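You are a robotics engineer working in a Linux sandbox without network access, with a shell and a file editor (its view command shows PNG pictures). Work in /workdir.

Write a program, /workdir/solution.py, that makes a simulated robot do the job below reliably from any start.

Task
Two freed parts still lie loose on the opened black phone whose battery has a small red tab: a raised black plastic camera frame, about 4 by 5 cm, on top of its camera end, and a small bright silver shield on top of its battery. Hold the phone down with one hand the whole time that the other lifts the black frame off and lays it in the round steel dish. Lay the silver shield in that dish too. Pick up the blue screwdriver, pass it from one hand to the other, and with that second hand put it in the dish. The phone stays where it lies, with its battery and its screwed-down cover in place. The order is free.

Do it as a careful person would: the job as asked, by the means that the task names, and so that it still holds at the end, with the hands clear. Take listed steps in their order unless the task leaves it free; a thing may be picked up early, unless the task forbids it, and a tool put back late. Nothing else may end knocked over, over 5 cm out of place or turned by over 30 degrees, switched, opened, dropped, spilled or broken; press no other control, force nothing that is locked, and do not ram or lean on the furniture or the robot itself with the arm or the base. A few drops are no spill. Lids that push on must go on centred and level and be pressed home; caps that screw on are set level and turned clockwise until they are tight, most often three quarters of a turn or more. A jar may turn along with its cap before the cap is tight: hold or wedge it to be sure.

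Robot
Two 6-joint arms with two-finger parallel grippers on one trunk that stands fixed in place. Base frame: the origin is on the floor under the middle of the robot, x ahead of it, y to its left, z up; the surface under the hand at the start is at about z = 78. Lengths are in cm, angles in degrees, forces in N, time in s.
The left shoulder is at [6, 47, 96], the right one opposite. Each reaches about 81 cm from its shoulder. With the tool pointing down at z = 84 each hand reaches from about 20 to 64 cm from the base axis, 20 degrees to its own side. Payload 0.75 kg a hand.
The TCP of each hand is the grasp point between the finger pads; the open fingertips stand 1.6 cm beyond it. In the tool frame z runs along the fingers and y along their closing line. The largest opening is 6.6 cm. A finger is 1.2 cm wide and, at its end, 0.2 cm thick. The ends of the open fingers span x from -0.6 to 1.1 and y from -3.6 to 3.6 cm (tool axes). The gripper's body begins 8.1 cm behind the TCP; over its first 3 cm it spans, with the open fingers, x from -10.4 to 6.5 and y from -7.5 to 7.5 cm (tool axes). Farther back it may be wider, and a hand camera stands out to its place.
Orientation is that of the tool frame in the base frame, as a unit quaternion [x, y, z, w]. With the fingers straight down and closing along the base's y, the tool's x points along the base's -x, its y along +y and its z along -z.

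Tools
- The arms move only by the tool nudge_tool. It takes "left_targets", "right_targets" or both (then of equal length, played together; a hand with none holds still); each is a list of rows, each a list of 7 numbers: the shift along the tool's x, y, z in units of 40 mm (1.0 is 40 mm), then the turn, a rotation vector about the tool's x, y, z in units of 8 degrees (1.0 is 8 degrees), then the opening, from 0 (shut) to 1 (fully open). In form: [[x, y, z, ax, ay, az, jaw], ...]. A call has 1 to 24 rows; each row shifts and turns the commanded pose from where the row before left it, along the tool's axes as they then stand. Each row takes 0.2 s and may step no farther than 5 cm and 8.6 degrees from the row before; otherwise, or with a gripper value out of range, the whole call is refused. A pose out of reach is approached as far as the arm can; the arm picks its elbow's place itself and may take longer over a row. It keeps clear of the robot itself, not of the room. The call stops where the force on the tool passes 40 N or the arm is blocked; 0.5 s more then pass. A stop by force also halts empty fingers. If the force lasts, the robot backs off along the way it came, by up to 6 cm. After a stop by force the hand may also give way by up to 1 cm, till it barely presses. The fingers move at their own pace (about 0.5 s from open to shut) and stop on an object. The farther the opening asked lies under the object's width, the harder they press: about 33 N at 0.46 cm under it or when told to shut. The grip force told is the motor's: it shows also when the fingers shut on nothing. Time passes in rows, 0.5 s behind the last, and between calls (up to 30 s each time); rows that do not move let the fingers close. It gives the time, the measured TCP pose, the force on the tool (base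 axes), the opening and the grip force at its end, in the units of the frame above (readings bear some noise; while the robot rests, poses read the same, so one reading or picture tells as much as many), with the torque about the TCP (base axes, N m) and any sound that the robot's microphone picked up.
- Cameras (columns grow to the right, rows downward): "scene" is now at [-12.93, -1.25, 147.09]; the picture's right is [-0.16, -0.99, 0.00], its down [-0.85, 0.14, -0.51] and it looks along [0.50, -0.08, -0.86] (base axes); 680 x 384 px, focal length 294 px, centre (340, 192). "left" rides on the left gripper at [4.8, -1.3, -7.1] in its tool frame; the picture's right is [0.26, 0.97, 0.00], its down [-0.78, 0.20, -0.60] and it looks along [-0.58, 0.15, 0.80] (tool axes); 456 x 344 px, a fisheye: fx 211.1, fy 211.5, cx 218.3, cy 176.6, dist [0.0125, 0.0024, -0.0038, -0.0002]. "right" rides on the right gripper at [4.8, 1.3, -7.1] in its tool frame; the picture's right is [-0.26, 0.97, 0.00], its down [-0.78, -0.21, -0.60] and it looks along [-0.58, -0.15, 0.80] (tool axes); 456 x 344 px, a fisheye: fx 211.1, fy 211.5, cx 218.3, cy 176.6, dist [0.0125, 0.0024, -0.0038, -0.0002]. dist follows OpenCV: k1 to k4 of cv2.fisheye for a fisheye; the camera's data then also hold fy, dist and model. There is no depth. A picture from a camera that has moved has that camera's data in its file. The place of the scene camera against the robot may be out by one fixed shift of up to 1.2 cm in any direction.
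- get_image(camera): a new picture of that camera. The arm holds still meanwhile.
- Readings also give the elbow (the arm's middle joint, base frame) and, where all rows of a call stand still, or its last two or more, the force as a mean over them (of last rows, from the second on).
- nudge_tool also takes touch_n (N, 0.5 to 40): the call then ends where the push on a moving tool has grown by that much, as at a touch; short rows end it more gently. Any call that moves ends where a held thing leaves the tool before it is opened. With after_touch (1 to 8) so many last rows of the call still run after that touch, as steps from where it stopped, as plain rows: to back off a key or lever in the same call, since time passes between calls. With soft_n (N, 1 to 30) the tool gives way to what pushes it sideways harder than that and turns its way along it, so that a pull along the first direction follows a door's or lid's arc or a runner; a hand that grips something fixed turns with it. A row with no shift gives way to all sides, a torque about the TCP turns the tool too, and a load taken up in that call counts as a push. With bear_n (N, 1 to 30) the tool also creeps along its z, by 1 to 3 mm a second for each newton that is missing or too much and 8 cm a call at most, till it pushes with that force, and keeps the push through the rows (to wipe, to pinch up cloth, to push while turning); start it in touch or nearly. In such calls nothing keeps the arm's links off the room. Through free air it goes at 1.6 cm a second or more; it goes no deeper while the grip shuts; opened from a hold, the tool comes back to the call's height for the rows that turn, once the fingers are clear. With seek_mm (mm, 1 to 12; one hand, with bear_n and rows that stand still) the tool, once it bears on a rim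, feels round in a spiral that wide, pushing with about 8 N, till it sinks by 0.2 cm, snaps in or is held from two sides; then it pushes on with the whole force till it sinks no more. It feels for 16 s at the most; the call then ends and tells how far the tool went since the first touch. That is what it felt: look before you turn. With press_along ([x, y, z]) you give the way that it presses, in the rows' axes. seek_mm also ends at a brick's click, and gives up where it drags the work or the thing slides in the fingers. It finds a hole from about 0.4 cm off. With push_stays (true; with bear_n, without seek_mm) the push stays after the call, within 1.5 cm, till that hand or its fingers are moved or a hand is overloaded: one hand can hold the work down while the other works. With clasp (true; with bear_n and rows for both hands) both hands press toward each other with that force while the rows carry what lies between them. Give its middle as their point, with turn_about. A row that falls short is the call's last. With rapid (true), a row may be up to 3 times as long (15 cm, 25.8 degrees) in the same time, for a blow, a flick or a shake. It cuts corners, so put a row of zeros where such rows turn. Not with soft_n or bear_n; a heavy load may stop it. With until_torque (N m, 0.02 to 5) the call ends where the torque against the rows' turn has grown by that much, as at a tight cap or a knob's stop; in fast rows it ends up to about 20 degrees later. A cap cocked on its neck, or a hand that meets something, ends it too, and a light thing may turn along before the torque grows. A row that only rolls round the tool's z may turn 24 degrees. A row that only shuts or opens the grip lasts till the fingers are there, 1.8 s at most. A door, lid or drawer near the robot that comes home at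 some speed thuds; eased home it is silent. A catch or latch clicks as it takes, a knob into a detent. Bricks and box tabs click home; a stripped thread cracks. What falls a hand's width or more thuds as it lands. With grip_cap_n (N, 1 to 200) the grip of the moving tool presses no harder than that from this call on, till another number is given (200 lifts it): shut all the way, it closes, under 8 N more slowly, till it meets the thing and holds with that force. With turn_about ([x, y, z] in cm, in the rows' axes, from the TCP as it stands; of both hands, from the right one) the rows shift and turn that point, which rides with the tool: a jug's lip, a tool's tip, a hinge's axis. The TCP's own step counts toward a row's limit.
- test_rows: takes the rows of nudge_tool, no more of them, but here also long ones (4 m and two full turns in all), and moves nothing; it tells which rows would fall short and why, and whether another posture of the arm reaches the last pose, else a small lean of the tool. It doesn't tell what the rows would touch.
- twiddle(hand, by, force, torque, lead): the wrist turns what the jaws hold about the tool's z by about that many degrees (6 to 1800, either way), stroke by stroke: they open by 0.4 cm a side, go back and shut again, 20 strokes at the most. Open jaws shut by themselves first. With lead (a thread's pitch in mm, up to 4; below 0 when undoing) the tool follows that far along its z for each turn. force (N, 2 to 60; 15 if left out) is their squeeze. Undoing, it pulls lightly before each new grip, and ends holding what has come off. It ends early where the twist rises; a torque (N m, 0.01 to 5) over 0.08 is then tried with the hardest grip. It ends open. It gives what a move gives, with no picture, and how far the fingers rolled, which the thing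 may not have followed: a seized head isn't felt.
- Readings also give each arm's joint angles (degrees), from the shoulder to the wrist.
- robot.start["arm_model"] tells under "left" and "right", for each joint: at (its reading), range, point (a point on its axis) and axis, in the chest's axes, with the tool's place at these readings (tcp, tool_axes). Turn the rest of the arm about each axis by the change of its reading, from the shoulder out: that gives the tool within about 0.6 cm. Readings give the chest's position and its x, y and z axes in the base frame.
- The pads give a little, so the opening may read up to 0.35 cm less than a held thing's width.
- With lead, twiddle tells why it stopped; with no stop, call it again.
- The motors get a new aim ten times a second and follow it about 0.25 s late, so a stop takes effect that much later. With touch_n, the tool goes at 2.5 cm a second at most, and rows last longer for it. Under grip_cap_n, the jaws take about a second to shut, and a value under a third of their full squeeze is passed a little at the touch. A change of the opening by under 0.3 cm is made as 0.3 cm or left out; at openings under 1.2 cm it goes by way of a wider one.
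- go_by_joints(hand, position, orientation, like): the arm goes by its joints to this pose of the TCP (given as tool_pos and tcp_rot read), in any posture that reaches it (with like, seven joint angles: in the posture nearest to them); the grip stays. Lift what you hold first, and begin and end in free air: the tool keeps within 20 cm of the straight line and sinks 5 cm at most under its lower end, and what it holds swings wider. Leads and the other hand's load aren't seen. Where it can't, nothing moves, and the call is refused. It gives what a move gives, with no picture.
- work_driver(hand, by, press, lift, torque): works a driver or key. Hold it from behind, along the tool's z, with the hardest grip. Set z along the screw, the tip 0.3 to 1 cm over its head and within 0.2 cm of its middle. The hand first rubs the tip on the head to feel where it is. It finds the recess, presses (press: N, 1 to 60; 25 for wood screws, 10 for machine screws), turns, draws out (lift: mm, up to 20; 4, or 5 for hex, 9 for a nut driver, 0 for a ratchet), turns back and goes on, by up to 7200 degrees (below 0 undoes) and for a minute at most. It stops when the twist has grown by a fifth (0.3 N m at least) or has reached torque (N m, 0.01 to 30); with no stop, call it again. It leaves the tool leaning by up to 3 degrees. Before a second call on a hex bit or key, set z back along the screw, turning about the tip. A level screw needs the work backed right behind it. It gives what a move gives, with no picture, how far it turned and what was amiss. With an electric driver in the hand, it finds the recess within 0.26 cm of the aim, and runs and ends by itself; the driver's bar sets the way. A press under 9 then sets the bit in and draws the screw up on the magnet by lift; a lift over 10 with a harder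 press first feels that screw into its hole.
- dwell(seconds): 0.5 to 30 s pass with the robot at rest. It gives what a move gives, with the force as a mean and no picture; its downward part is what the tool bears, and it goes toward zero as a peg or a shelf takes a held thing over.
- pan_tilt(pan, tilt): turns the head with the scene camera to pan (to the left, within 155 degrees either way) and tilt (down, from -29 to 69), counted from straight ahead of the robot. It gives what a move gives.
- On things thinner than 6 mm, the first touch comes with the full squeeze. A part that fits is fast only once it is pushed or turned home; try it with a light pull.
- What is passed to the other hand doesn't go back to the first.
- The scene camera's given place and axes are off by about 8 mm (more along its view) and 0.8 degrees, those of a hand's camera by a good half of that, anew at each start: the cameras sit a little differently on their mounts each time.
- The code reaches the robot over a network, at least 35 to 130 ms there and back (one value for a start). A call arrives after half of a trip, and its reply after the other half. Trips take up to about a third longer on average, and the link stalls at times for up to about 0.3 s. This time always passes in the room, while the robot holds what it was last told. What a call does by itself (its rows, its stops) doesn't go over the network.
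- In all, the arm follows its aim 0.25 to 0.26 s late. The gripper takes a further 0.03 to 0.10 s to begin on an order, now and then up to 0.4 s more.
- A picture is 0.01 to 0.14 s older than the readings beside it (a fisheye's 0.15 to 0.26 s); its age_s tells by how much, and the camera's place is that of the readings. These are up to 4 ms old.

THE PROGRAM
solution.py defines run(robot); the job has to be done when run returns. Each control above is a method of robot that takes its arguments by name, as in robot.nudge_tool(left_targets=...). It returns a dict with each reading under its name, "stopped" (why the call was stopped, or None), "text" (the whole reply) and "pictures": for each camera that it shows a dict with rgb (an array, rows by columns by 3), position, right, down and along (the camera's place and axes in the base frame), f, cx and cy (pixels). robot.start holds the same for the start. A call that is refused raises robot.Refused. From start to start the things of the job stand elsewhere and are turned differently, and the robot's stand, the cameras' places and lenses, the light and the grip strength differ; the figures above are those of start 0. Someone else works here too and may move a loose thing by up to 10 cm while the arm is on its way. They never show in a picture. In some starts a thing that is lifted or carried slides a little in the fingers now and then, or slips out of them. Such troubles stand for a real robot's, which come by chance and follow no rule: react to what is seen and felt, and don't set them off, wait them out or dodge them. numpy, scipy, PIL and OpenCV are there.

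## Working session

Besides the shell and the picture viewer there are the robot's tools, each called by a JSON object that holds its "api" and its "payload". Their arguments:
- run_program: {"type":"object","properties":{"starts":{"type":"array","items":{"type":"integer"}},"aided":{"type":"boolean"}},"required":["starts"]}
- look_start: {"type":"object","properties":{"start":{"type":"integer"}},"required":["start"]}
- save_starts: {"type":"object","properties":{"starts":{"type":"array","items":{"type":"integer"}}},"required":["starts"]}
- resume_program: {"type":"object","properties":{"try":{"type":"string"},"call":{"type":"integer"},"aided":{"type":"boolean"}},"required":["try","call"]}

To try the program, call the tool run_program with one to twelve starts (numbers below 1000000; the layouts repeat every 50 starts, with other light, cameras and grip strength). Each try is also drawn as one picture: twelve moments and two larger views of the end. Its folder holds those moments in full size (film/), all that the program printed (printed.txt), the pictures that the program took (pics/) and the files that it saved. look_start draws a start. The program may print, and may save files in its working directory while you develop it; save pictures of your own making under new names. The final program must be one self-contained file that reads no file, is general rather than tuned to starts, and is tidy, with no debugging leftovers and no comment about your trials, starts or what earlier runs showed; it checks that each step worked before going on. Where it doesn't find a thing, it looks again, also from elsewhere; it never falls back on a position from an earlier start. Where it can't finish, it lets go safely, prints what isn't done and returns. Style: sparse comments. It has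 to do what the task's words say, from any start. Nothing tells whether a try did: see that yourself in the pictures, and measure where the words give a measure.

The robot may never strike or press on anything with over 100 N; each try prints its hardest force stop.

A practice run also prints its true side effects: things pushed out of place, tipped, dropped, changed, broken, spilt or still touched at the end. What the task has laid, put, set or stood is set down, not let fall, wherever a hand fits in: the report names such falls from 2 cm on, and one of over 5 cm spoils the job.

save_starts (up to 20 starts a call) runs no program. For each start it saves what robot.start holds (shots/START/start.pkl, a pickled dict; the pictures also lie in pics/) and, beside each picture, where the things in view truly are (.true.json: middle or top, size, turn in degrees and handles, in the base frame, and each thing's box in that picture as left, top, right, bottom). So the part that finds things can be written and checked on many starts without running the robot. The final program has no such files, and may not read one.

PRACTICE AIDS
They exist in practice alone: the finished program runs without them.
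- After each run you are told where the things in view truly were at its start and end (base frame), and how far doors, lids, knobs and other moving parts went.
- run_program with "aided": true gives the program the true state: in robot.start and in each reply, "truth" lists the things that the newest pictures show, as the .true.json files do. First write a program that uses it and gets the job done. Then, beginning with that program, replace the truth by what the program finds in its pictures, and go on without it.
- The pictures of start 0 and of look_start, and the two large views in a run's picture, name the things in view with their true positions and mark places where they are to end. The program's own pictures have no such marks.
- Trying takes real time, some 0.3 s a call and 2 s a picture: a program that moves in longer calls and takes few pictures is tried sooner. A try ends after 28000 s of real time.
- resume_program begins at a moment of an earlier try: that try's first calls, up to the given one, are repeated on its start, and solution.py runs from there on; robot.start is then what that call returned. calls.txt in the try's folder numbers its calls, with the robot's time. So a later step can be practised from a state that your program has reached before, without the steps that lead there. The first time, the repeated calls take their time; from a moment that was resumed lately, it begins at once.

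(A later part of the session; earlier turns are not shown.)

```bash
cd /workdir && ls -la src dev && cat build.sh && cat src/00_base.py src/10_fingers.py
```

```text
dev:
total 63124
drwxr-xr-x  2 agent agent     4096 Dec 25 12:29 .
drwxr-xr-x 11 agent agent     4096 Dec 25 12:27 ..
-rw-r--r--  1 agent agent 59575684 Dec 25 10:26 V.pkl
-rw-r--r--  1 agent agent      915 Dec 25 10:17 a1.py
-rw-r--r--  1 agent agent     1139 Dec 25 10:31 a10.py
-rw-r--r--  1 agent agent      651 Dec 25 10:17 a2.py
-rw-r--r--  1 agent agent      472 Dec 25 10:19 a3.py
-rw-r--r--  1 agent agent      385 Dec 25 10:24 a4.py
-rw-r--r--  1 agent agent     1574 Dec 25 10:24 a5.py
-rw-r--r--  1 agent agent     1654 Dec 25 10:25 a6.py
-rw-r--r--  1 agent agent     2583 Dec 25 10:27 a7.py
-rw-r--r--  1 agent agent      457 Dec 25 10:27 a8.py
-rw-r--r--  1 agent agent      612 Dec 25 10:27 a9.py
-rw-r--r--  1 agent agent     1033 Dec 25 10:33 b1.py
-rw-r--r--  1 agent agent      826 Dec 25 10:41 b2.py
-rw-r--r--  1 agent agent     1098 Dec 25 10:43 b3.py
-rw-r--r--  1 agent agent      454 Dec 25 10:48 c1.py
-rw-r--r--  1 agent agent      450 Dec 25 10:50 c2.py
-rw-r--r--  1 agent agent      946 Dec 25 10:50 c3.py
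-rw-r--r--  1 agent agent      472 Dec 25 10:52 c4.py
-rw-r--r--  1 agent agent     1226 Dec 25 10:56 c5.py
-rw-r--r--  1 agent agent      656 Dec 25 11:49 c6.py
-rw-r--r--  1 agent agent     1680 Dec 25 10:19 cam.py
-rw-r--r--  1 agent agent      419 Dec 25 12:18 d1.py
-rw-r--r--  1 agent agent     1347 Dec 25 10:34 debug.py
-rw-r--r--  1 agent agent     1366 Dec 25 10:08 e1.py
-rw-r--r--  1 agent agent     1187 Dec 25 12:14 e10.py
-rw-r--r--  1 agent agent     1680 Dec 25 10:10 e2.py
-rw-r--r--  1 agent agent     1174 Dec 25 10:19 e3.py
-rw-r--r--  1 agent agent     1427 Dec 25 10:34 e4.py
-rw-r--r--  1 agent agent     1369 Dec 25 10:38 e5.py
-rw-r--r--  1 agent agent     1047 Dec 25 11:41 e6.py
-rw-r--r--  1 agent agent      551 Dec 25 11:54 e7.py
-rw-r--r--  1 agent agent     1423 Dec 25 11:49 e8.py
-rw-r--r--  1 agent agent     1646 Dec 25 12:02 e9.py
-rw-r--r--  1 agent agent      642 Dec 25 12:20 f1.py
-rw-r--r--  1 agent agent      982 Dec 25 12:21 f2.py
-rw-r--r--  1 agent agent      542 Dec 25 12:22 f3.py
-rw-r--r--  1 agent agent      626 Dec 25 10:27 fing.py
-rw-r--r--  1 agent agent      396 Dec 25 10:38 fix.py
-rw-r--r--  1 agent agent      858 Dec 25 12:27 g1.py
-rw-r--r--  1 agent agent     1614 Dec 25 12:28 g2.py
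-rw-r--r--  1 agent agent      892 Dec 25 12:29 g3.py
-rw-r--r--  1 agent agent     1160 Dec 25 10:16 kin.py
-rw-r--r--  1 agent agent     1051 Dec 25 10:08 lib0.py
-rw-r--r--  1 agent agent      826 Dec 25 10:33 load.py
-rw-r--r--  1 agent agent      659 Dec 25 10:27 mounts.pkl
-rw-r--r--  1 agent agent     1106 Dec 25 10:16 plot.py
-rw-r--r--  1 agent agent     3710 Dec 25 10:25 reg.py
-rw-r--r--  1 agent agent      439 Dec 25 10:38 show.py
-rw-r--r--  1 agent agent  4854380 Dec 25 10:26 tmpl.npy
-rw-r--r--  1 agent agent      558 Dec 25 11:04 zoom.py

src:
total 68
drwxr-xr-x  2 agent agent  4096 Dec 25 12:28 .
drwxr-xr-x 11 agent agent  4096 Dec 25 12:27 ..
-rw-r--r--  1 agent agent  8301 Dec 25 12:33 00_base.py
-rw-r--r--  1 agent agent  3550 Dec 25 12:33 10_fingers.py
-rw-r--r--  1 agent agent  5507 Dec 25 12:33 20_phone.py
-rw-r--r--  1 agent agent  1899 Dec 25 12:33 22_dish.py
-rw-r--r--  1 agent agent  6498 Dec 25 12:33 24_things.py
-rw-r--r--  1 agent agent 12061 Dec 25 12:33 30_arm.py
-rw-r--r--  1 agent agent  9010 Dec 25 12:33 40_job.py
#!/bin/bash
# build.sh [experiment.py] : debug build;  build.sh final : without debugging lines
cd /workdir
if [ "$1" = final ]; then cat src/*.py | grep -v '# DEBUG$' > solution.py
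else cat src/*.py $1 dev/debug.py > solution.py; fi
python3 -m py_compile solution.py
"""Clear the loose parts off the opened phone and hand the screwdriver over into the dish.

Lengths are in cm and angles in degrees. Poses are 4 x 4 matrices; the pose of a hand is
that of the middle of its fingertip edge, with the tool's axes.
"""
import functools
import itertools

import cv2
import numpy as np
from numpy.linalg import inv, norm
from scipy.ndimage import map_coordinates
from scipy.optimize import least_squares
from scipy.spatial import KDTree
from scipy.spatial.transform import Rotation

TABLE = 78.0
UP = np.array([0.0, 0.0, 1.0])
FLAT = np.array([1.0, 1.0, 0.0])
MAX_OPENING = 6.6
TIP = np.array([0.27, 0.0, 1.6])
TIP_HALF_WIDTH = 0.48
LENS_ANGLE = 1.08
WOOD = np.array([0.63, 0.485, 0.39])


class Trouble(Exception):
    """A step did not work out."""


# ---------------------------------------------------------------- geometry

def combinations(*ranges):
    """One array for each range, such that together they run through all combinations."""
    return [values.ravel() for values in np.meshgrid(*ranges)]


def turn(axes, *angles):
    angles = np.stack(np.broadcast_arrays(*angles), -1)
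    matrices = Rotation.from_euler(axes, angles.reshape(-1, len(axes)), degrees=True).as_matrix()
    return matrices.reshape(*angles.shape[:-1], 3, 3)


def pose(place=(0, 0, 0), axes=np.eye(3)):
    matrix = np.zeros(np.broadcast_shapes(np.shape(place)[:-1], axes.shape[:-2]) + (4, 4))
    matrix[..., :3, :3], matrix[..., :3, 3], matrix[..., 3, 3] = axes, place, 1
    return matrix


def small_move(x):
    return pose(x[:3], Rotation.from_rotvec(x[3:], degrees=True).as_matrix())


def apply(matrix, points):
    """One pose applied to any points, or a row of poses to one point."""
    if matrix.ndim > 2:
        return matrix[:, :3, :3] @ np.asarray(points, float) + matrix[:, :3, 3]
    return np.asarray(points, float) @ matrix[:3, :3].T + matrix[:3, 3]


def shifted(matrix, offset):
    return pose(offset) @ matrix


def raised(matrix, height):
    return shifted(matrix, UP * height)


def backed(hand, distance):
    return hand @ pose(-UP * distance)


def twist(a, b):
    """Rotation vector from the axes of pose a to those of b, in a's axes."""
    return Rotation.from_matrix(a[:3, :3].T @ b[:3, :3]).as_rotvec(degrees=True)


def gap(a, b):
    return norm(a[:3, 3] - b[:3, 3]), norm(twist(a, b))


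def heading(vector):
    return np.degrees(np.arctan2(vector[1], vector[0]))


def unit(vector):
    return vector / norm(vector, axis=-1, keepdims=True)


def across(vector):
    """Length as seen from above."""
    return np.hypot(vector[..., 0], vector[..., 1])


def hand_axes(yaw=0.0, pitch=0.0, roll=0.0):
    """Fingers down, the camera behind; pitch swings the fingertips ahead, roll to the left."""
    return turn('ZXY', yaw, roll, 180 - pitch)


# ---------------------------------------------------------------- cameras

def contrast(rgb, first, second):
    return (rgb[..., first] - rgb[..., second]) / (rgb[..., first] + rgb[..., second] + 0.1)


def ramp(value, zero, one):
    return np.clip((value - zero) / (one - zero), 0, 1)


def balanced(rgb):
    """The picture without its camera's exposure and colour cast, judged by the wood."""
    wood = (np.abs(contrast(rgb, 0, 2) - 0.27) < 0.15) & (contrast(rgb, 0, 1) > 0.04) & (rgb[..., 0] > 0.3)
    return rgb * (WOOD / np.median(rgb[wood], axis=0)).astype(np.float32) if wood.sum() > 500 else rgb


class View:
    """A picture with the pose of its camera (x right, y down, z ahead)."""

    def __init__(self, picture, camera=None):
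        self.picture = picture
        self.rgb = balanced(np.asarray(picture['rgb'], np.float32) / 255)
        self.focal = np.array([picture['f'], picture.get('fy', picture['f'])])
        self.centre = np.array([picture['cx'], picture['cy']])
        self.fisheye = picture['dist'] if picture.get('model') == 'fisheye' else None
        if camera is None:
            axes = np.array([picture['right'], picture['down'], picture['along']]).T
            camera = pose(picture['position'], Rotation.from_matrix(axes).as_matrix())
        self.camera = camera
        rows, columns = np.indices(self.rgb.shape[:2])
        off_centre = np.hypot(columns - self.centre[0], rows - self.centre[1]) / self.focal[0]
        self.free = (off_centre < (np.inf if self.fisheye is None else LENS_ANGLE)).astype(np.float32)

    def stretch(self, angle):
        return np.polyval([*self.fisheye[::-1], 1], angle ** 2)

    def project(self, points, camera=None):
        q = apply(inv(self.camera if camera is None else camera), points)
        if self.fisheye is None:
            return q[..., :2] / np.maximum(q[..., 2:], 1e-3) * self.focal + self.centre
        radius = np.hypot(q[..., 0], q[..., 1]) + 1e-9
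        angle = np.minimum(np.arctan2(radius, q[..., 2]), 1.5)
        return q[..., :2] * (angle * self.stretch(angle) / radius)[..., None] * self.focal + self.centre

    def rays(self, pixels):
        m = (np.asarray(pixels, float) - self.centre) / self.focal
        radius = norm(m, axis=-1, keepdims=True) + 1e-9
        angle = np.arctan(radius) if self.fisheye is None else radius
        if self.fisheye is not None:
            for _ in range(5):
                angle = radius / self.stretch(angle)
        return np.concatenate([m * np.sin(angle) / radius, np.cos(angle)], -1) @ self.camera[:3, :3].T

    def on_level(self, points, z):
        """Where the lines of sight through the points reach a height."""
        eye = self.camera[:3, 3]
        return eye + (points - eye) * (z - eye[2]) / (points[..., 2:] - eye[2])

    def sample(self, points, camera=None):
        """Colours at a grid of points, and whether each is in free view."""
        u, v = np.moveaxis(self.project(points, camera).astype(np.float32), -1, 0)
        return cv2.remap(self.rgb, u, v, cv2.INTER_LINEAR), cv2.remap(self.free, u, v, cv2.INTER_LINEAR)


def plane_grid(half_x, half_y, cell):
    x, y = np.meshgrid(np.arange(-half_x, half_x + 1e-6, cell), np.arange(-half_y, half_y + 1e-6, cell))
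    return np.stack([x, y, np.zeros_like(x)], -1)


def blur(image, sigma):
    return cv2.GaussianBlur(image.astype(np.float32), (0, 0), sigma)


def correlate(image, seen, template):
    """Normalised correlation over the seen pixels only."""
    def total(a, b):
        return cv2.matchTemplate(a.astype(np.float32), b.astype(np.float32), cv2.TM_CCORR)

    ones = np.ones_like(template)
    count = total(seen, ones) + 1e-3
    mean_i, mean_t = total(image * seen, ones) / count, total(seen, template) / count
    spread_i = total(image ** 2 * seen, ones) / count - mean_i ** 2
    spread_t = total(seen, template ** 2) / count - mean_t ** 2
    score = (total(image * seen, template) / count - mean_i * mean_t) / np.sqrt(np.maximum(spread_i * spread_t, 1e-6))
    return score * np.minimum(1, count / (0.4 * template.size))


def find_edges(image, pixels, normals, reach):
    """The steepest rise in brightness along each normal, and its height."""
    steps = np.arange(-reach - 1, reach + 1.01, 0.25)
    line = pixels[:, None] + normals[:, None] * steps[:, None]
    values = map_coordinates(image, [line[..., 1], line[..., 0]], order=1, mode='nearest')
    rise = values[:, 8:] - values[:, :-8]
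    best = np.clip(rise.argmax(1), 1, rise.shape[1] - 2)
    before, peak, after = (rise[np.arange(len(rise)), best + k] for k in (-1, 0, 1))
    fraction = np.clip(0.5 * (before - after) / np.minimum(before - 2 * peak + after, -1e-9), -1, 1)
    return pixels + normals * (steps[best + 4] + 0.25 * fraction)[:, None], peak


def fit_outline(image, free, outline, leeway, reaches, least_rise):
    """Fit the parameters of outline(x) to edges. Also gives the share of points that agree."""
    x = np.zeros(len(leeway))
    for reach in reaches:
        edges, rise = find_edges(image, *outline(x), reach)
        seen = map_coordinates(free, edges[:, ::-1].T, order=0) > 0.5
        clear = seen & (rise > least_rise)

        def misfit(x):
            pixels, normals = outline(x)
            return np.r_[((edges - pixels) * normals).sum(1) * clear, x / leeway]

        fit = least_squares(misfit, x, loss='cauchy', f_scale=max(reach / 10, 0.4), x_scale=leeway)
        x = fit.x
    return x, np.mean(clear & (np.abs(fit.fun[:len(clear)]) < 1.0))


# ---------------------------------------------------------------- the hand

# One finger, shut, in the tool's frame: its outline at the tip, and two convex parts.
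FINGER_EDGES = [((1.48, 1.79, -2.0), (0.75, 0.24, 1.6), 14),
                ((0.75, 0.0, 1.6), (-0.2, 0.0, 1.62), 4),
                ((-0.2, 0.0, 1.62), (-2.27, 0.57, -4.0), 14)]
FINGER_PARTS = [[(0.75, 0, 1.6), (-0.2, 0, 1.6), (0.75, 0.25, 1.6), (-0.2, 0.25, 1.6),
                 (1.9, 0.4, -3.9), (1.9, 2.6, -3.9), (-2.8, 0.7, -5.3), (-2.8, 2.0, -5.3)],
                [(1.9, 0.4, -3.7), (1.9, 2.6, -3.7), (2.7, 0.4, -4.4), (2.7, 2.6, -4.4),
                 (2.7, 0.4, -5.5), (2.7, 2.6, -5.5), (2.0, 0.6, -7.5), (2.0, 2.6, -7.5),
                 (-2.8, 0.7, -5.3), (-2.8, 0.7, -7.5)]]
# Rail, bracket, camera and motor, as spans along the tool's x, y and z.
HAND_BOXES = [((-2.4, 2.4), (-7.5, 7.5), (-11.1, -8.1)), ((-10.6, -2.5), (-2.2, 2.2), (-14, -9.5)),
              ((3.3, 6.5), (-2.9, 2.9), (-10, -7)), ((-3, 3), (-3, 3), (-22, -11))]


def filled(corners, count):
    """Points on all lines between the corners of a convex body."""
    corners = np.asarray(corners, float)
    a, b = np.triu_indices(len(corners), 1)
    share = np.linspace(0, 1, count)[:, None, None]
    return (corners[a] * share + corners[b] * (1 - share)).reshape(-1, 3)


def box(*spans):
    return np.array(list(itertools.product(*spans)), float)


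def finger_points(points, opening, side):
    return (np.asarray(points, float) + [0, opening / 2, 0]) * [1, side, 1] - TIP


def hand_parts(opening):
    return [*(finger_points(part, opening, side) for side in (1, -1) for part in FINGER_PARTS),
            *(box(*spans) - TIP for spans in HAND_BOXES)]


@functools.cache
def hand_points(opening):
    return np.unique(np.concatenate([filled(part, 14) for part in hand_parts(opening)]).round(1), axis=0)


def hide(view, corners, margin=3):
    """Take a convex body out of the free part of a view."""
    points = filled(corners, 6)
    points = points[apply(inv(view.camera), points)[:, 2] > 0.3]
    if len(points):
        outline = cv2.convexHull(view.project(points).astype(np.int32))
        cv2.fillConvexPoly(view.free, outline, 0)
        cv2.polylines(view.free, [outline], True, 0, 2 * margin + 1)


def finger_outline(view, mount, opening):
    pixels, normals = [], []
    for side, (start, end, count) in itertools.product((1, -1), FINGER_EDGES):
        share = np.linspace(0, 1, count + 2)[1:-1, None]
        a, b = (view.project(finger_points(start + s * np.subtract(end, start), opening, side), mount)
                for s in (share, share + 0.01))
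        pixels.append(a)
        normals.append(unit(b - a) @ [[0, side], [-side, 0]])
    return np.concatenate(pixels), np.concatenate(normals)


def fit_mount(view, mount, opening):
    """The camera's true pose on the hand, from the outline of the open fingers, and the fit's quality."""
    red = blur(view.rgb[..., 0], 0.7)
    fits = []
    for start in itertools.product((0, -0.6, 0.6), repeat=2):
        guess = shifted(mount, (*start, 0))

        def moved(x):
            return pose(guess[:3, 3] + x[:3], small_move(x)[:3, :3] @ guess[:3, :3])

        x, quality = fit_outline(red, view.free, lambda x: finger_outline(view, moved(x), opening),
                                 np.array([1, 1, 1, 0.4, 0.4, 0.4]), (22, 10, 4), 0.06)
        fits.append((quality * (gap(moved(x), mount)[0] < 1.8), moved(x)))
        if fits[-1][0] > 0.9:
            break
    return max(fits, key=lambda fit: fit[0])[::-1]
```

```bash
cd /workdir && cat src/20_phone.py src/22_dish.py
```

```text
# ---------------------------------------------------------------- the phone

# The phone's frame lies in the middle of its top face, with x toward the camera end.
PHONE_TOP = TABLE + 0.7
PHONE_SHAPE = (0, 0, 7.33, 3.59, 0.9)
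FRAME_SEAT = (4.93, -0.52)
FRAME_SHAPE = (0, 0, 2.85, 2.0, 0.8)
SHIELD_SEAT = (-1.44, -0.02)
SHIELD_SHAPE = (0, 0, 1.81, 0.9, 0)
# Brightness, then middle, half sizes and corner radius, in the order of painting.
PHONE_PATCHES = [
    (0.80, *PHONE_SHAPE), (0.29, 0, 0, 7.15, 3.36, 0.75), (0.45, -7.3, -0.03, 0.2, 0.44, 0),
    (0.16, -0.92, 0, 3.92, 3.33, 0), (0.29, -0.92, 0, 3.72, 3.05, 0.2),
    (0.88, -6.03, 0.55, 0.44, 0.26, 0), (0.58, -5.28, -1.3, 0.22, 0.57, 0),
    (0.55, -3.92, 2.1, 0.39, 0.38, 0), (0.37, -3.85, -0.55, 0.16, 1.8, 0), (0.35, -1.05, 0.05, 1.12, 2.5, 0),
    (0.55, -1.26, 2.72, 0.43, 0.38, 0), (0.46, 0.7, 1.48, 0.19, 1.08, 0), (0.37, 1.2, 1.0, 0.12, 1.6, 0),
    (0.44, 1.85, 1.33, 0.18, 1.23, 0), (0.42, 1.53, -1.91, 0.77, 0.59, 0.3), (0.29, 1.53, -1.91, 0.62, 0.44, 0.2),
    (0.78, 1.5, -1.91, 0.4, 0.21, 0), (0.55, 2.7, -1.78, 0.23, 0.42, 0), (0.88, 4.14, -2.3, 0.89, 0.43, 0.2),
    (0.60, 6.8, -1.24, 0.38, 1.22, 0.1), (0.29, 6.85, -1.24, 0.28, 1.07, 0),
    (0.75, 6.43, 1.8, 0.56, 0.53, 0.2), (0.18, 6.48, 1.78, 0.27, 0.27, 0.27), (0.60, 3.87, 1.93, 0.1, 0.1, 0.1),
    *[(0.82, x, y, 0.16, 0.16, 0.16) for x, y in ((3.63, 3.08), (5.22, 3.08), (3.6, -3.1), (6.55, -3.1))],
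    *[(value, -2.85, y, r, r, r) for y in (2.12, 1.07, -1.02, -2.08) for value, r in ((0.55, 0.37), (0.33, 0.28))]]
PHONE_TRACK = [(-6.5, 3.25), (-6.5, 1.35), (-6.95, 1.03), (-6.95, -0.02),
               (-6.27, -0.57), (-6.27, -1.8), (-6.82, -1.92), (-6.82, -3.25)]


def outside(points, x, y, half_x, half_y, radius):
    """Signed distance from a rounded rectangle."""
    a, b = np.abs(points[..., 0] - x) - half_x + radius, np.abs(points[..., 1] - y) - half_y + radius
    return np.hypot(np.maximum(a, 0), np.maximum(b, 0)) + np.minimum(np.maximum(a, b), 0) - radius


def within(distance, cell):
    return ramp(distance, cell / 2, -cell / 2)


def draw_phone(points, cell, loose_parts=False):
    image = np.full(points.shape[:2], 0.52)
    patches = PHONE_PATCHES
    if loose_parts:
        patches = patches + [(0.26, *FRAME_SEAT, *FRAME_SHAPE[2:]), (0.85, *SHIELD_SEAT, *SHIELD_SHAPE[2:])]
    for value, *shape in patches:
        image += (value - image) * within(outside(points, *shape), cell)
    track = np.full(image.shape, np.inf)
    for a, b in zip(np.array(PHONE_TRACK), np.array(PHONE_TRACK[1:])):
        along = np.clip((points[..., :2] - a) @ (b - a) / ((b - a) @ (b - a)), 0, 1)
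        track = np.minimum(track, norm(points[..., :2] - a - along[..., None] * (b - a), axis=-1))
    return (image + 0.025 / cell * np.clip(1 - track / cell, 0, 1)).astype(np.float32)


def search_phone(view, guess, reach, yaws):
    """The phone's rough pose near a guess, and the quality of the match."""
    cell = 0.25
    template = blur(draw_phone(plane_grid(8, 4.5, cell), cell, True), 1)
    best = (guess, -1)
    for yaw in yaws:
        frame = guess @ pose(axes=turn('z', yaw))
        colour, seen = view.sample(apply(frame, plane_grid(8 + reach, 4.5 + reach, cell)))
        score = correlate(blur(colour.mean(2), 0.8), seen, template)
        _, value, _, (i, j) = cv2.minMaxLoc(score)
        if value > best[1]:
            best = (frame @ pose((i * cell - reach, j * cell - reach, 0)), value)
    return best


def align_phone(view, phone):
    """The camera's pose against the phone, fitted to its fixed markings, and the fit's quality."""
    camera = inv(phone) @ view.camera
    quality = 0
    for cell, sigma, hold in ((0.1, 0.4, 10), (0.1, 0.2, 1), (0.05, 0.09, 0.1)):
        points = plane_grid(7.8, 4.1, cell)
        model = draw_phone(points, cell)
        fixed = ((outside(points, *PHONE_SHAPE) < max(0.1, sigma))
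                 & (outside(points, *FRAME_SEAT, *FRAME_SHAPE[2:]) > 0.3)
                 & (outside(points, *SHIELD_SEAT, *SHIELD_SHAPE[2:]) > 0.25))
        for _ in range(15):
            colour, seen = view.sample(points, camera)
            seen = seen * fixed
            near, wide = (blur(seen, s / cell) + 1e-4 for s in (sigma, 4 * sigma + 0.2))
            use = (seen > 0.5) & (near > 0.6)
            if use.sum() * cell ** 2 < 12:
                return camera, 0
            a, b = (blur(image * seen, sigma / cell) / near - blur(image * seen, (4 * sigma + 0.2) / cell) / wide
                    for image in (colour.mean(2), model))
            quality = np.corrcoef(a[use], b[use])[0, 1]
            a *= b[use].std() / (a[use].std() * max(quality, 0.5) + 1e-6)
            gy, gx = (g[use] for g in np.gradient((a + b) / 2, cell))
            ray = points[use] - camera[:3, 3]
            slope = np.stack([gx, gy, -(gx * ray[:, 0] + gy * ray[:, 1]) / ray[:, 2]], 1)
            jacobian = np.hstack([slope, np.cross(points[use], slope)])
            error = (a - b)[use]
            weighted = jacobian.T / (1 + error ** 2 / (4 * np.mean(error ** 2)))
            normal = weighted @ jacobian
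            damping = hold * 0.01 * np.trace(normal[:2, :2]) * np.diag([0, 0, 0.005, 1, 1, 0.1])
            step = np.linalg.lstsq(normal + damping, weighted @ error, rcond=None)[0]
            camera = pose(step[:3], Rotation.from_rotvec(step[3:]).as_matrix()) @ camera
            if np.abs(step[:3]).max() < 0.003 and np.abs(step[3:]).max() < 4e-4:
                break
    return camera, quality


# ---------------------------------------------------------------- the dish

RIM_RADIUS, RIM_LEVEL = 7.2, TABLE + 4.3
FLOOR_RADIUS, FLOOR_LEVEL = 5.7, TABLE + 0.2
FLARE = (RIM_RADIUS - FLOOR_RADIUS) / (RIM_LEVEL - FLOOR_LEVEL)


def steel(rgb):
    """1 where the colour is a light grey, 0 on wood and on dark things."""
    return ramp(contrast(rgb, 0, 2), 0.19, 0.06) * ramp(rgb[..., 2], 0.15, 0.3)


def search_dish(view, guess, reach):
    """The middle of the dish's rim near a guess, and the quality of the match."""
    cell = 0.25
    middle = np.array([*guess[:2], RIM_LEVEL])
    template = blur(norm(plane_grid(9, 9, cell), axis=-1) < RIM_RADIUS, 1.5)
    colour, seen = view.sample(middle + plane_grid(9 + reach, 9 + reach, cell))
    _, value, _, (i, j) = cv2.minMaxLoc(correlate(blur(steel(colour), 1), seen, template))
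    return middle + (i * cell - reach, j * cell - reach, 0), value


def align_dish(view, dish):
    """The camera's pose, moved so that the rim fits the picture, and the fit's quality."""
    def moved(x):
        return pose(dish) @ small_move([*x, 0]) @ pose(-dish) @ view.camera

    def outline(x):
        angles = np.linspace(0, 2 * np.pi, 90, endpoint=False)
        a, b = (view.project(dish + RIM_RADIUS * np.stack([np.cos(t), np.sin(t), 0 * t], 1), moved(x))
                for t in (angles, angles + 0.01))
        return a, unit(b - a) @ [[0, -1], [1, 0]]

    image = blur(steel(view.rgb), 1)
    x, quality = fit_outline(image, view.free, outline, np.array([3, 3, 1, 1, 1]), (14, 7, 4), 0.15)
    return moved(x), quality


def dish_clearance(points, dish):
    wall = np.array([RIM_RADIUS - FLOOR_RADIUS, RIM_LEVEL - FLOOR_LEVEL])
    section = np.stack([across(points - dish) - FLOOR_RADIUS, points[:, 2] - FLOOR_LEVEL], 1)
    along = np.clip(section @ wall / (wall @ wall), 0, 1)
    return norm(section - along[:, None] * wall, axis=1).min()
```

```bash
cd /workdir && cat src/24_things.py src/30_arm.py
```

```text
# ---------------------------------------------------------------- the loose things

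def blueness(colour):
    return ramp(contrast(colour, 2, 1), 0.03, 0.13) * ramp(contrast(colour, 0, 1), -0.2, -0.1)


def darkness(colour):
    return ramp(colour.mean(-1), 0.46, 0.27) * ramp(contrast(colour, 0, 2), 0.2, 0.12) * (1 - blueness(colour))


def silveriness(colour):
    return np.maximum(colour[..., 2] - 1.5 * np.maximum(colour[..., 0] - colour[..., 2], 0), 0.3)


def standing_out(image, seen, cell):
    """1 just inside a bright patch's edge and -1 just outside it."""
    near, wide = (blur(image * seen, s / cell) / (blur(seen, s / cell) + 1e-4) for s in (0.06, 0.3))
    return np.tanh((near - wide) / 0.015)


class Thing:
    """Something that goes into the dish. Its frame lies in its middle, with x along its length.

    It is found by laying its weights over the evidence in a picture from above.
    Its grips are rows of: place along x, turn of the hand, width there, and a cost.
    """

    def __init__(self):
        self.pose = self.guess = None
        self.laid = False

    def body(self):
        _, _, half_x, half_y, radius = self.shape
        x, y = half_x - 0.2 * radius, half_y - 0.2 * radius
        return filled(box((-x, x), (-y, y), (-self.thickness / 2, self.thickness / 2)), 3)

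    def match(self, view, guess, reach, yaws, cell, backdrop):
        """The best pose near a guess and its score. backdrop(view, points) tells what else is there."""
        half, reach = cell * np.ceil(np.array([norm(self.body, axis=1).max() + 0.7, reach]) / cell)
        points = apply(guess, plane_grid(half + reach, half + reach, cell))
        colour, seen = view.sample(points)
        expected, usable = backdrop(view, points)
        seen = (seen * usable).astype(np.float32)
        evidence = (np.dstack(self.evidence(colour, seen, expected, cell)) * seen[..., None]).astype(np.float32)
        best = (guess, -np.inf)
        for yaw in yaws:
            weights = np.dstack(self.weights(plane_grid(half, half, cell) @ turn('z', yaw), cell))
            score = cv2.matchTemplate(evidence, weights.astype(np.float32), cv2.TM_CCORR) * cell ** 2
            _, value, _, (i, j) = cv2.minMaxLoc(score)
            if value > best[1]:
                best = (guess @ pose((i * cell - reach, j * cell - reach, 0), turn('z', yaw)), value)
        return best


class Frame(Thing):
    name, shape, thickness, squeeze, least_score = 'black frame', FRAME_SHAPE, 0.4, 8, 0.9
    grips = [(0, 0, 4.0, 0), (-1, 0, 4.0, 0.4), (1, 0, 4.0, 0.4), (0, 90, 5.7, 1)]
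    window, bar = (-0.37, 0, 1.02, 1.68, 0), (1.52, -1.3, 0.86, 0.2, 0)

    def evidence(self, colour, seen, expected, cell):
        dark, model = (blur(darkness(image), 0.08 / cell) for image in (colour, expected))
        return np.maximum(dark - model, 0), np.maximum(model - dark, 0), 1 - np.maximum(dark, model)

    def weights(self, points, cell):
        edge = outside(points, *self.shape)
        bar = within(outside(points, *self.bar), cell)
        solid = within(edge, cell) - within(outside(points, *self.window), cell)
        return 1.5 * solid - 0.5 * within(edge - 0.7, cell), 2 * bar, bar - solid


class Shield(Thing):
    name, shape, thickness, squeeze, least_score = 'silver shield', SHIELD_SHAPE, 0.1, 5, 1.6
    grips = [(0, 0, 1.8, 0), (-0.7, 0, 1.8, 0.4), (0.7, 0, 1.8, 0.4), (0, 90, 3.6, 1)]

    def evidence(self, colour, seen, expected, cell):
        silver = silveriness(colour)
        return standing_out(silver, seen, cell), ramp(silver, 0.45, 0.32)

    def weights(self, points, cell):
        edge = outside(points, *self.shape[:4], 0.6)
        return 2 * within(edge, cell) - within(edge + 0.3, cell) - within(edge - 0.25, cell), -within(edge, cell)


class Driver(Thing):
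    name, shape, thickness, squeeze, least_score = 'blue screwdriver', (0, 0, 4.15, 0.5, 0.5), 1.0, 20, 2.5
    grips = [(2.35, 0, 0.95, 0), (-2, 0, 1.0, 0), (-0.5, 0, 1.0, 0)]
    # The handle's radius along its length, the light ring on it, and the end of the shaft.
    profile = np.array([(-4.15, 0.3), (-3.9, 0.52), (0.3, 0.49), (1.05, 0.41), (2, 0.48), (2.9, 0.47), (4.15, 0.22)]).T
    ring, tip = -3.05, 7.05
    body = filled(np.r_[box([-4.1, 3], (-0.4, 0.4), (-0.4, 0.4)), [(tip, 0, 0)]], 4)

    def evidence(self, colour, seen, expected, cell):
        return blueness(colour), standing_out(silveriness(colour), seen, cell)

    def weights(self, points, cell):
        x, y = points[..., 0], np.abs(points[..., 1])
        edge = np.maximum(y - np.interp(x, *self.profile), np.abs(x) - self.shape[2])
        handle = within(edge, cell) * (1 - within(np.abs(x - self.ring) - 0.08, cell))
        shaft = within(np.maximum(self.shape[2] - x, x - self.tip), cell)
        return 2 * handle - within(edge - 0.6, cell), shaft * (2 * within(y - 0.12, cell) - within(y - 0.24, cell))

    def align(self, view, guess, leeway):
        """Its pose in the air, fitted to the handle's silhouette, and the share of that which agrees."""
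        rows, columns = np.indices(view.free.shape)[:, ::2, ::2]
        rays = view.rays(np.dstack([columns, rows]))

        def off_axis(driver):
            eye, sight = apply(inv(driver), view.camera[:3, 3]), rays @ driver[:3, :3]
            depth = -(sight[..., 1:] @ eye[1:]) / ((sight[..., 1:] ** 2).sum(-1) + 1e-9)
            x = np.clip(eye[0] + depth * sight[..., 0], -3.65, 3.95)
            return norm(np.cross(x[..., None] * [1, 0, 0] - eye, sight), axis=-1) - np.interp(x, *self.profile)

        def moved(x):
            return guess @ small_move([*x[:3], 0, *x[3:]])

        usable = (view.free * (1 - darkness(view.rgb)))[::2, ::2] * (off_axis(guess) < 3 * leeway[0] + 1)
        blue = blueness(view.rgb)[::2, ::2] * usable
        x = np.zeros(5)
        for sigma in (10, 4, 1):
            def misfit(x):
                error = blur(within(off_axis(moved(x)), 0.15) * usable - blue, sigma)[::sigma, ::sigma]
                return np.r_[error.ravel() * sigma, x / leeway]

            x = least_squares(misfit, x, jac=functools.partial(slopes, misfit, leeway / 30), max_nfev=8).x
        drawn = (off_axis(moved(x)) < 0) * usable
        return moved(x), np.minimum(drawn, blue).sum() / max(np.maximum(drawn, blue * (off_axis(moved(x)) < 1)).sum(), 50)


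def slopes(function, steps, x):
    here = function(x)
    return np.array([(function(x + step) - here) / step.sum() for step in np.diag(steps)]).T


# ---------------------------------------------------------------- the arms

class Arm:
    """One arm. Its readings are off, so it keeps a correction that the hand camera updates."""

    def __init__(self, robot, name):
        self.robot, self.name = robot, name
        self.side = 1 if name == 'left' else -1
        self.partner = None
        model = robot.start['arm_model'][name]
        shoulder, elbow, wrist, tcp = np.array([*(model['point'][i] for i in (1, 3, 5)), model['tcp']])
        self.shoulder = shoulder + robot.start['chest position']
        self.upper, self.fore = norm(elbow - shoulder), norm(wrist - elbow)
        self.wrist = -TIP - UP * norm(tcp - wrist)
        self.slip, self.lean, self.spin = np.zeros(3), np.eye(3), np.eye(3)
        # Each joint stays behind its command by a sag and, along its way, by a friction term.
        self.lag = np.array([[0, 0.15], [-0.68, 1.05], [0.3, 0.45], [0.08, 0.12], [-0.27, 0.25], [0.03, 0.2]])
        self.doubt = np.tile(np.diag([0.03, 0.015]), (6, 1, 1))
        self.read(robot.start)
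        self.command = self.reading
        self.adrift = False
        self.jaw = MAX_OPENING
        self.load = self.held = self.width = None
        view = View(robot.start['pictures'][name])
        given = inv(self.reading) @ view.camera
        mount, quality = fit_mount(view, given, self.opening)
        self.mount = mount if quality > 0.6 else given
        say('mount', name, round(quality, 2))  # DEBUG

    # ------------------------------------------------------------ where it is

    def read(self, reply):
        axes = Rotation.from_quat(reply[self.name + '_tcp_rot']).as_matrix()
        self.reading = pose(reply[self.name + '_tool_pos'], axes) @ pose(TIP)
        self.opening = reply[self.name + '_grip_width']
        self.force = np.array(reply.get(self.name + '_mean force', reply[self.name + '_wrist_force']))  # DEBUG

    def note(self, reply):
        """Take in a reply for both arms; raises Trouble if it tells of a stop or a lost load."""
        trouble = reply['stopped']
        for arm in (self, self.partner):
            arm.read(reply)
            if reply['stopped']:
                arm.command = arm.reading
            if arm.load and arm.opening < arm.width - 0.45:
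                trouble = f'the {arm.load.name} slipped out of the {arm.name} hand'
                arm.let_go()
        if trouble:
            raise Trouble(trouble)

    def let_go(self):
        self.load.guess = (self.pose @ self.held)[:3, 3]
        self.load = None

    @property
    def pose(self):
        return pose(self.reading[:3, 3] + self.slip, self.lean @ self.reading[:3, :3] @ self.spin)

    @property
    def place(self):
        return self.pose[:3, 3]

    def points(self):
        """The hand and its load, in the hand's frame."""
        points = hand_points(round(self.opening, 1))
        return np.r_[points, apply(self.held, self.load.body)] if self.load else points

    def as_read(self, target):
        return pose(target[..., :3, 3] - self.slip, self.lean.T @ target[..., :3, :3] @ self.spin.T)

    def correct(self, true_pose):
        self.slip = true_pose[:3, 3] - self.reading[:3, 3]
        self.lean = Rotation.from_rotvec(np.cross(self.reading[:3, 2], true_pose[:3, 2])).as_matrix()
        self.spin = (self.lean @ self.reading[:3, :3]).T @ true_pose[:3, :3]

    def look(self):
        self.note(self.robot.dwell(seconds=0.5))
        view = View(self.robot.get_image(camera=self.name)['pictures'][self.name], self.pose @ self.mount)
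        for part in hand_parts(self.opening)[:4]:
            hide(view, apply(self.pose, part))
        keep(self.name, view, self)  # DEBUG
        return view

    # ------------------------------------------------------------ its joints

    def joints(self, hand):
        """Waist, upper arm from upright, elbow, and the wrist's roll, bend and roll."""
        x, y, z = (apply(hand, self.wrist) - self.shoulder).T
        out = np.hypot(x, y)
        a, b = self.upper, self.fore
        span = np.clip(np.hypot(out, z), abs(a - b) + 1, a + b - 1e-6)
        at_shoulder, elbow = np.degrees(np.arccos([(a * a + span * span - b * b) / (2 * a * span),
                                                   (span * span - a * a - b * b) / (2 * a * b)]))
        waist, lean = heading((x, y)), heading((z, out)) - at_shoulder
        m = (turn('YZ', 90 - lean - elbow, -waist) @ hand[..., :3, :3] @ turn('y', -90)).T
        return np.array([waist, lean, elbow, heading((-m[0, 2], m[0, 1])),
                         np.degrees(np.arccos(np.clip(m[0, 0], -1, 1))), heading((m[2, 0], m[1, 0]))])

    def hand_at(self, joints):
        waist, lean, elbow = joints[:3]
        forearm = turn('ZY', waist, lean + elbow - 90)
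        axes = forearm @ turn('XYX', *joints[3:]) @ turn('y', 90)
        wrist = self.shoulder + self.upper * turn('ZY', waist, lean)[:, 2] + self.fore * forearm[:, 0]
        return pose(wrist - axes @ self.wrist, axes)

    def effort(self, target):
        """0 where the arm holds the pose at ease, 4 at its limits and infinite beyond them."""
        _, lean, elbow, roll, bend, spin = self.joints(self.as_read(target))
        strain = np.max([0 * lean, (lean - 66) / 12, (56 - elbow) / 32, (elbow - 140) / 20, (abs(roll) - 70) / 60,
                         (35 - bend) / 23, (bend - 105) / 15, (abs(spin) - 145) / 22], axis=0)
        return np.where(strain < 1, 4 * strain ** 2, np.inf)

    def drawn_in(self, hand):
        out = apply(hand, self.wrist) - self.shoulder
        return shifted(hand, -unit(out) * max(0, norm(out) - (self.upper + self.fore - 1)))

    def path(self, start, end, step):
        """Straight for the fingertips, while the hand turns as its joints would turn it."""
        first, last = self.joints(start), self.joints(end)
        length, angle = gap(start, end)
        count = int(np.ceil(max(length / step, angle / 6, np.abs(last - first).max() / 6, 1)))
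        return [self.drawn_in(pose(start[:3, 3] + (end[:3, 3] - start[:3, 3]) * share,
                                   self.hand_at(first + (last - first) * share)[:3, :3]))
                for share in np.arange(1, count + 1) / count]

    def commands(self, path):
        """Poses to command so that the joints, for all their friction, follow the path."""
        anchor = self.joints(self.reading)
        lead = self.joints(self.command) - anchor
        lead = np.clip(lead, self.lag @ [1, -1], self.lag @ [1, 1])
        way = np.zeros(6)
        result = []
        for point in path:
            joints = self.joints(point)
            moving = np.abs(joints - anchor) > 0.06
            way[moving] = np.sign(joints - anchor)[moving]
            lead[moving] = (self.lag[:, 0] + way * self.lag[:, 1])[moving]
            anchor[moving] = joints[moving]
            result.append(self.hand_at(joints + lead))
        return result, way

    def learn_lag(self, before, way):
        after = self.joints(self.reading)
        if self.adrift:
            self.command = pose(self.hand_at(after + self.lag[:, 0] + way * self.lag[:, 1])[:3, 3], self.command[:3, :3])
            self.doubt[:, 0, 0] += 0.05
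            self.adrift = False
            return
        lag = np.clip(self.joints(self.command) - after, -3, 3)
        for j in np.flatnonzero((after - before) * way > 0.15):
            row = np.array([1, way[j]])
            self.doubt[j] += np.diag([0.003, 0.0005])
            gain = self.doubt[j] @ row / (row @ self.doubt[j] @ row + 0.06)
            self.lag[j] += gain * (lag[j] - row @ self.lag[j])
            self.doubt[j] -= np.outer(gain, row @ self.doubt[j])

    # ------------------------------------------------------------ moving

    def play(self, commands, rest=0, **options):
        poses = [self.command]
        for goal in commands:
            start = poses[-1]
            length, angle = gap(start, goal)
            count = int(np.ceil(max(length / 4.4, angle / 8.2, 1)))
            poses += [pose(start[:3, 3] + (goal[:3, 3] - start[:3, 3]) * k / count,
                           start[:3, :3] @ Rotation.from_rotvec(twist(start, goal) * k / count, True).as_matrix())
                      for k in range(1, count + 1)]
        poses += poses[-1:] * rest
        for first in range(0, len(poses) - 1, 24):
            part = poses[first:first + 25]
            tools = [p @ pose(-TIP) for p in part]
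            rows = [[*(inv(a) @ b)[:3, 3] / 4, *twist(a, b) / 8, self.jaw / MAX_OPENING] for a, b in zip(tools, tools[1:])]
            try:
                reply = self.robot.nudge_tool(**{self.name + '_targets': np.round(rows, 5).tolist()}, **options)
            except self.robot.Refused as refusal:
                raise Trouble(f'a move was refused: {refusal}') from refusal
            self.command = part[-1]
            self.note(reply)
            if 'as far as the arm can' in reply['text']:
                self.command = self.reading
                raise Trouble(f'the {self.name} arm fell short')

    def move(self, *targets, step=2.5, free=True):
        """Through the targets, to the last one. In free air it learns the joints' lag."""
        path = [self.reading]
        for target in targets:
            path += self.path(path[-1], self.drawn_in(self.as_read(target)), step)
        before = self.joints(self.reading)
        commands, way = self.commands(path[1:])
        self.play(commands, rest=2)
        say('move', self.name, 'to', targets[-1][:3, 3], 'off', self.place - targets[-1][:3, 3], round(gap(self.pose, targets[-1])[1], 1), 'F', self.force, 'w', self.opening, 'effort', self.effort(targets[-1]).round(2))  # DEBUG
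        if free:
            self.learn_lag(before, way)

    def settle(self, target, within=0.25, step=1.0):
        """Move to a target, and again while the fingertips are off it."""
        for _ in range(3):
            self.move(target, step=step)
            if across(self.place - target[:3, 3]) < within and abs(self.place[2] - target[2, 3]) < 2 * within:
                return

    def leaning(self, hand, angle):
        """Shoulder and elbow turned on as a load from above would turn them: about 5 N a degree."""
        return self.hand_at(self.joints(hand) + angle * np.array([0, 1, 0.3, 0, 0, 0]))

    def touch_down(self, target):
        """Lower the fingertips to a surface near the target's height, until they bear on it lightly."""
        self.move(raised(target, 0.05), step=0.3, free=False)
        for _ in range(5):
            before = self.place[2]
            self.play([self.leaning(self.command, share) for share in (0.25, 0.5)], rest=1)
            say('press', self.name, self.place - target[:3, 3], 'F', self.force)  # DEBUG
            if before - self.place[2] < 0.2:
                return
        raise Trouble('the fingertips met nothing')

    def keep_pressing(self, force):
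        way = unit(self.leaning(self.reading, 1)[:3, 3] - self.reading[:3, 3]) @ self.reading[:3, :3]
        self.adrift = True
        self.play([], 5, bear_n=force, push_stays=True, press_along=way.round(4).tolist())
        say('bear', self.name, self.place, self.force)  # DEBUG

    def set_jaw(self, opening, squeeze=20):
        self.jaw = float(np.clip(opening, 0, MAX_OPENING))
        for _ in range(4):
            before = self.opening
            self.play([], 4, grip_cap_n=squeeze)
            if abs(self.opening - self.jaw) < 0.2 or abs(self.opening - before) < 0.05:
                break
        say('jaw', self.name, opening, self.opening)  # DEBUG

    def grasp(self, thing, held, width):
        """Shut on a thing and check that the fingers stop at its width."""
        self.set_jaw(0, thing.squeeze)
        if not -0.3 < self.opening - width < 0.45:
            found = self.opening
            self.set_jaw(width + 1.2)
            raise Trouble(f'the {self.name} hand missed the {thing.name} (opening {found} cm)')
        self.load, self.held, self.width = thing, held, self.opening
        thing.pose, thing.laid = None, False
```

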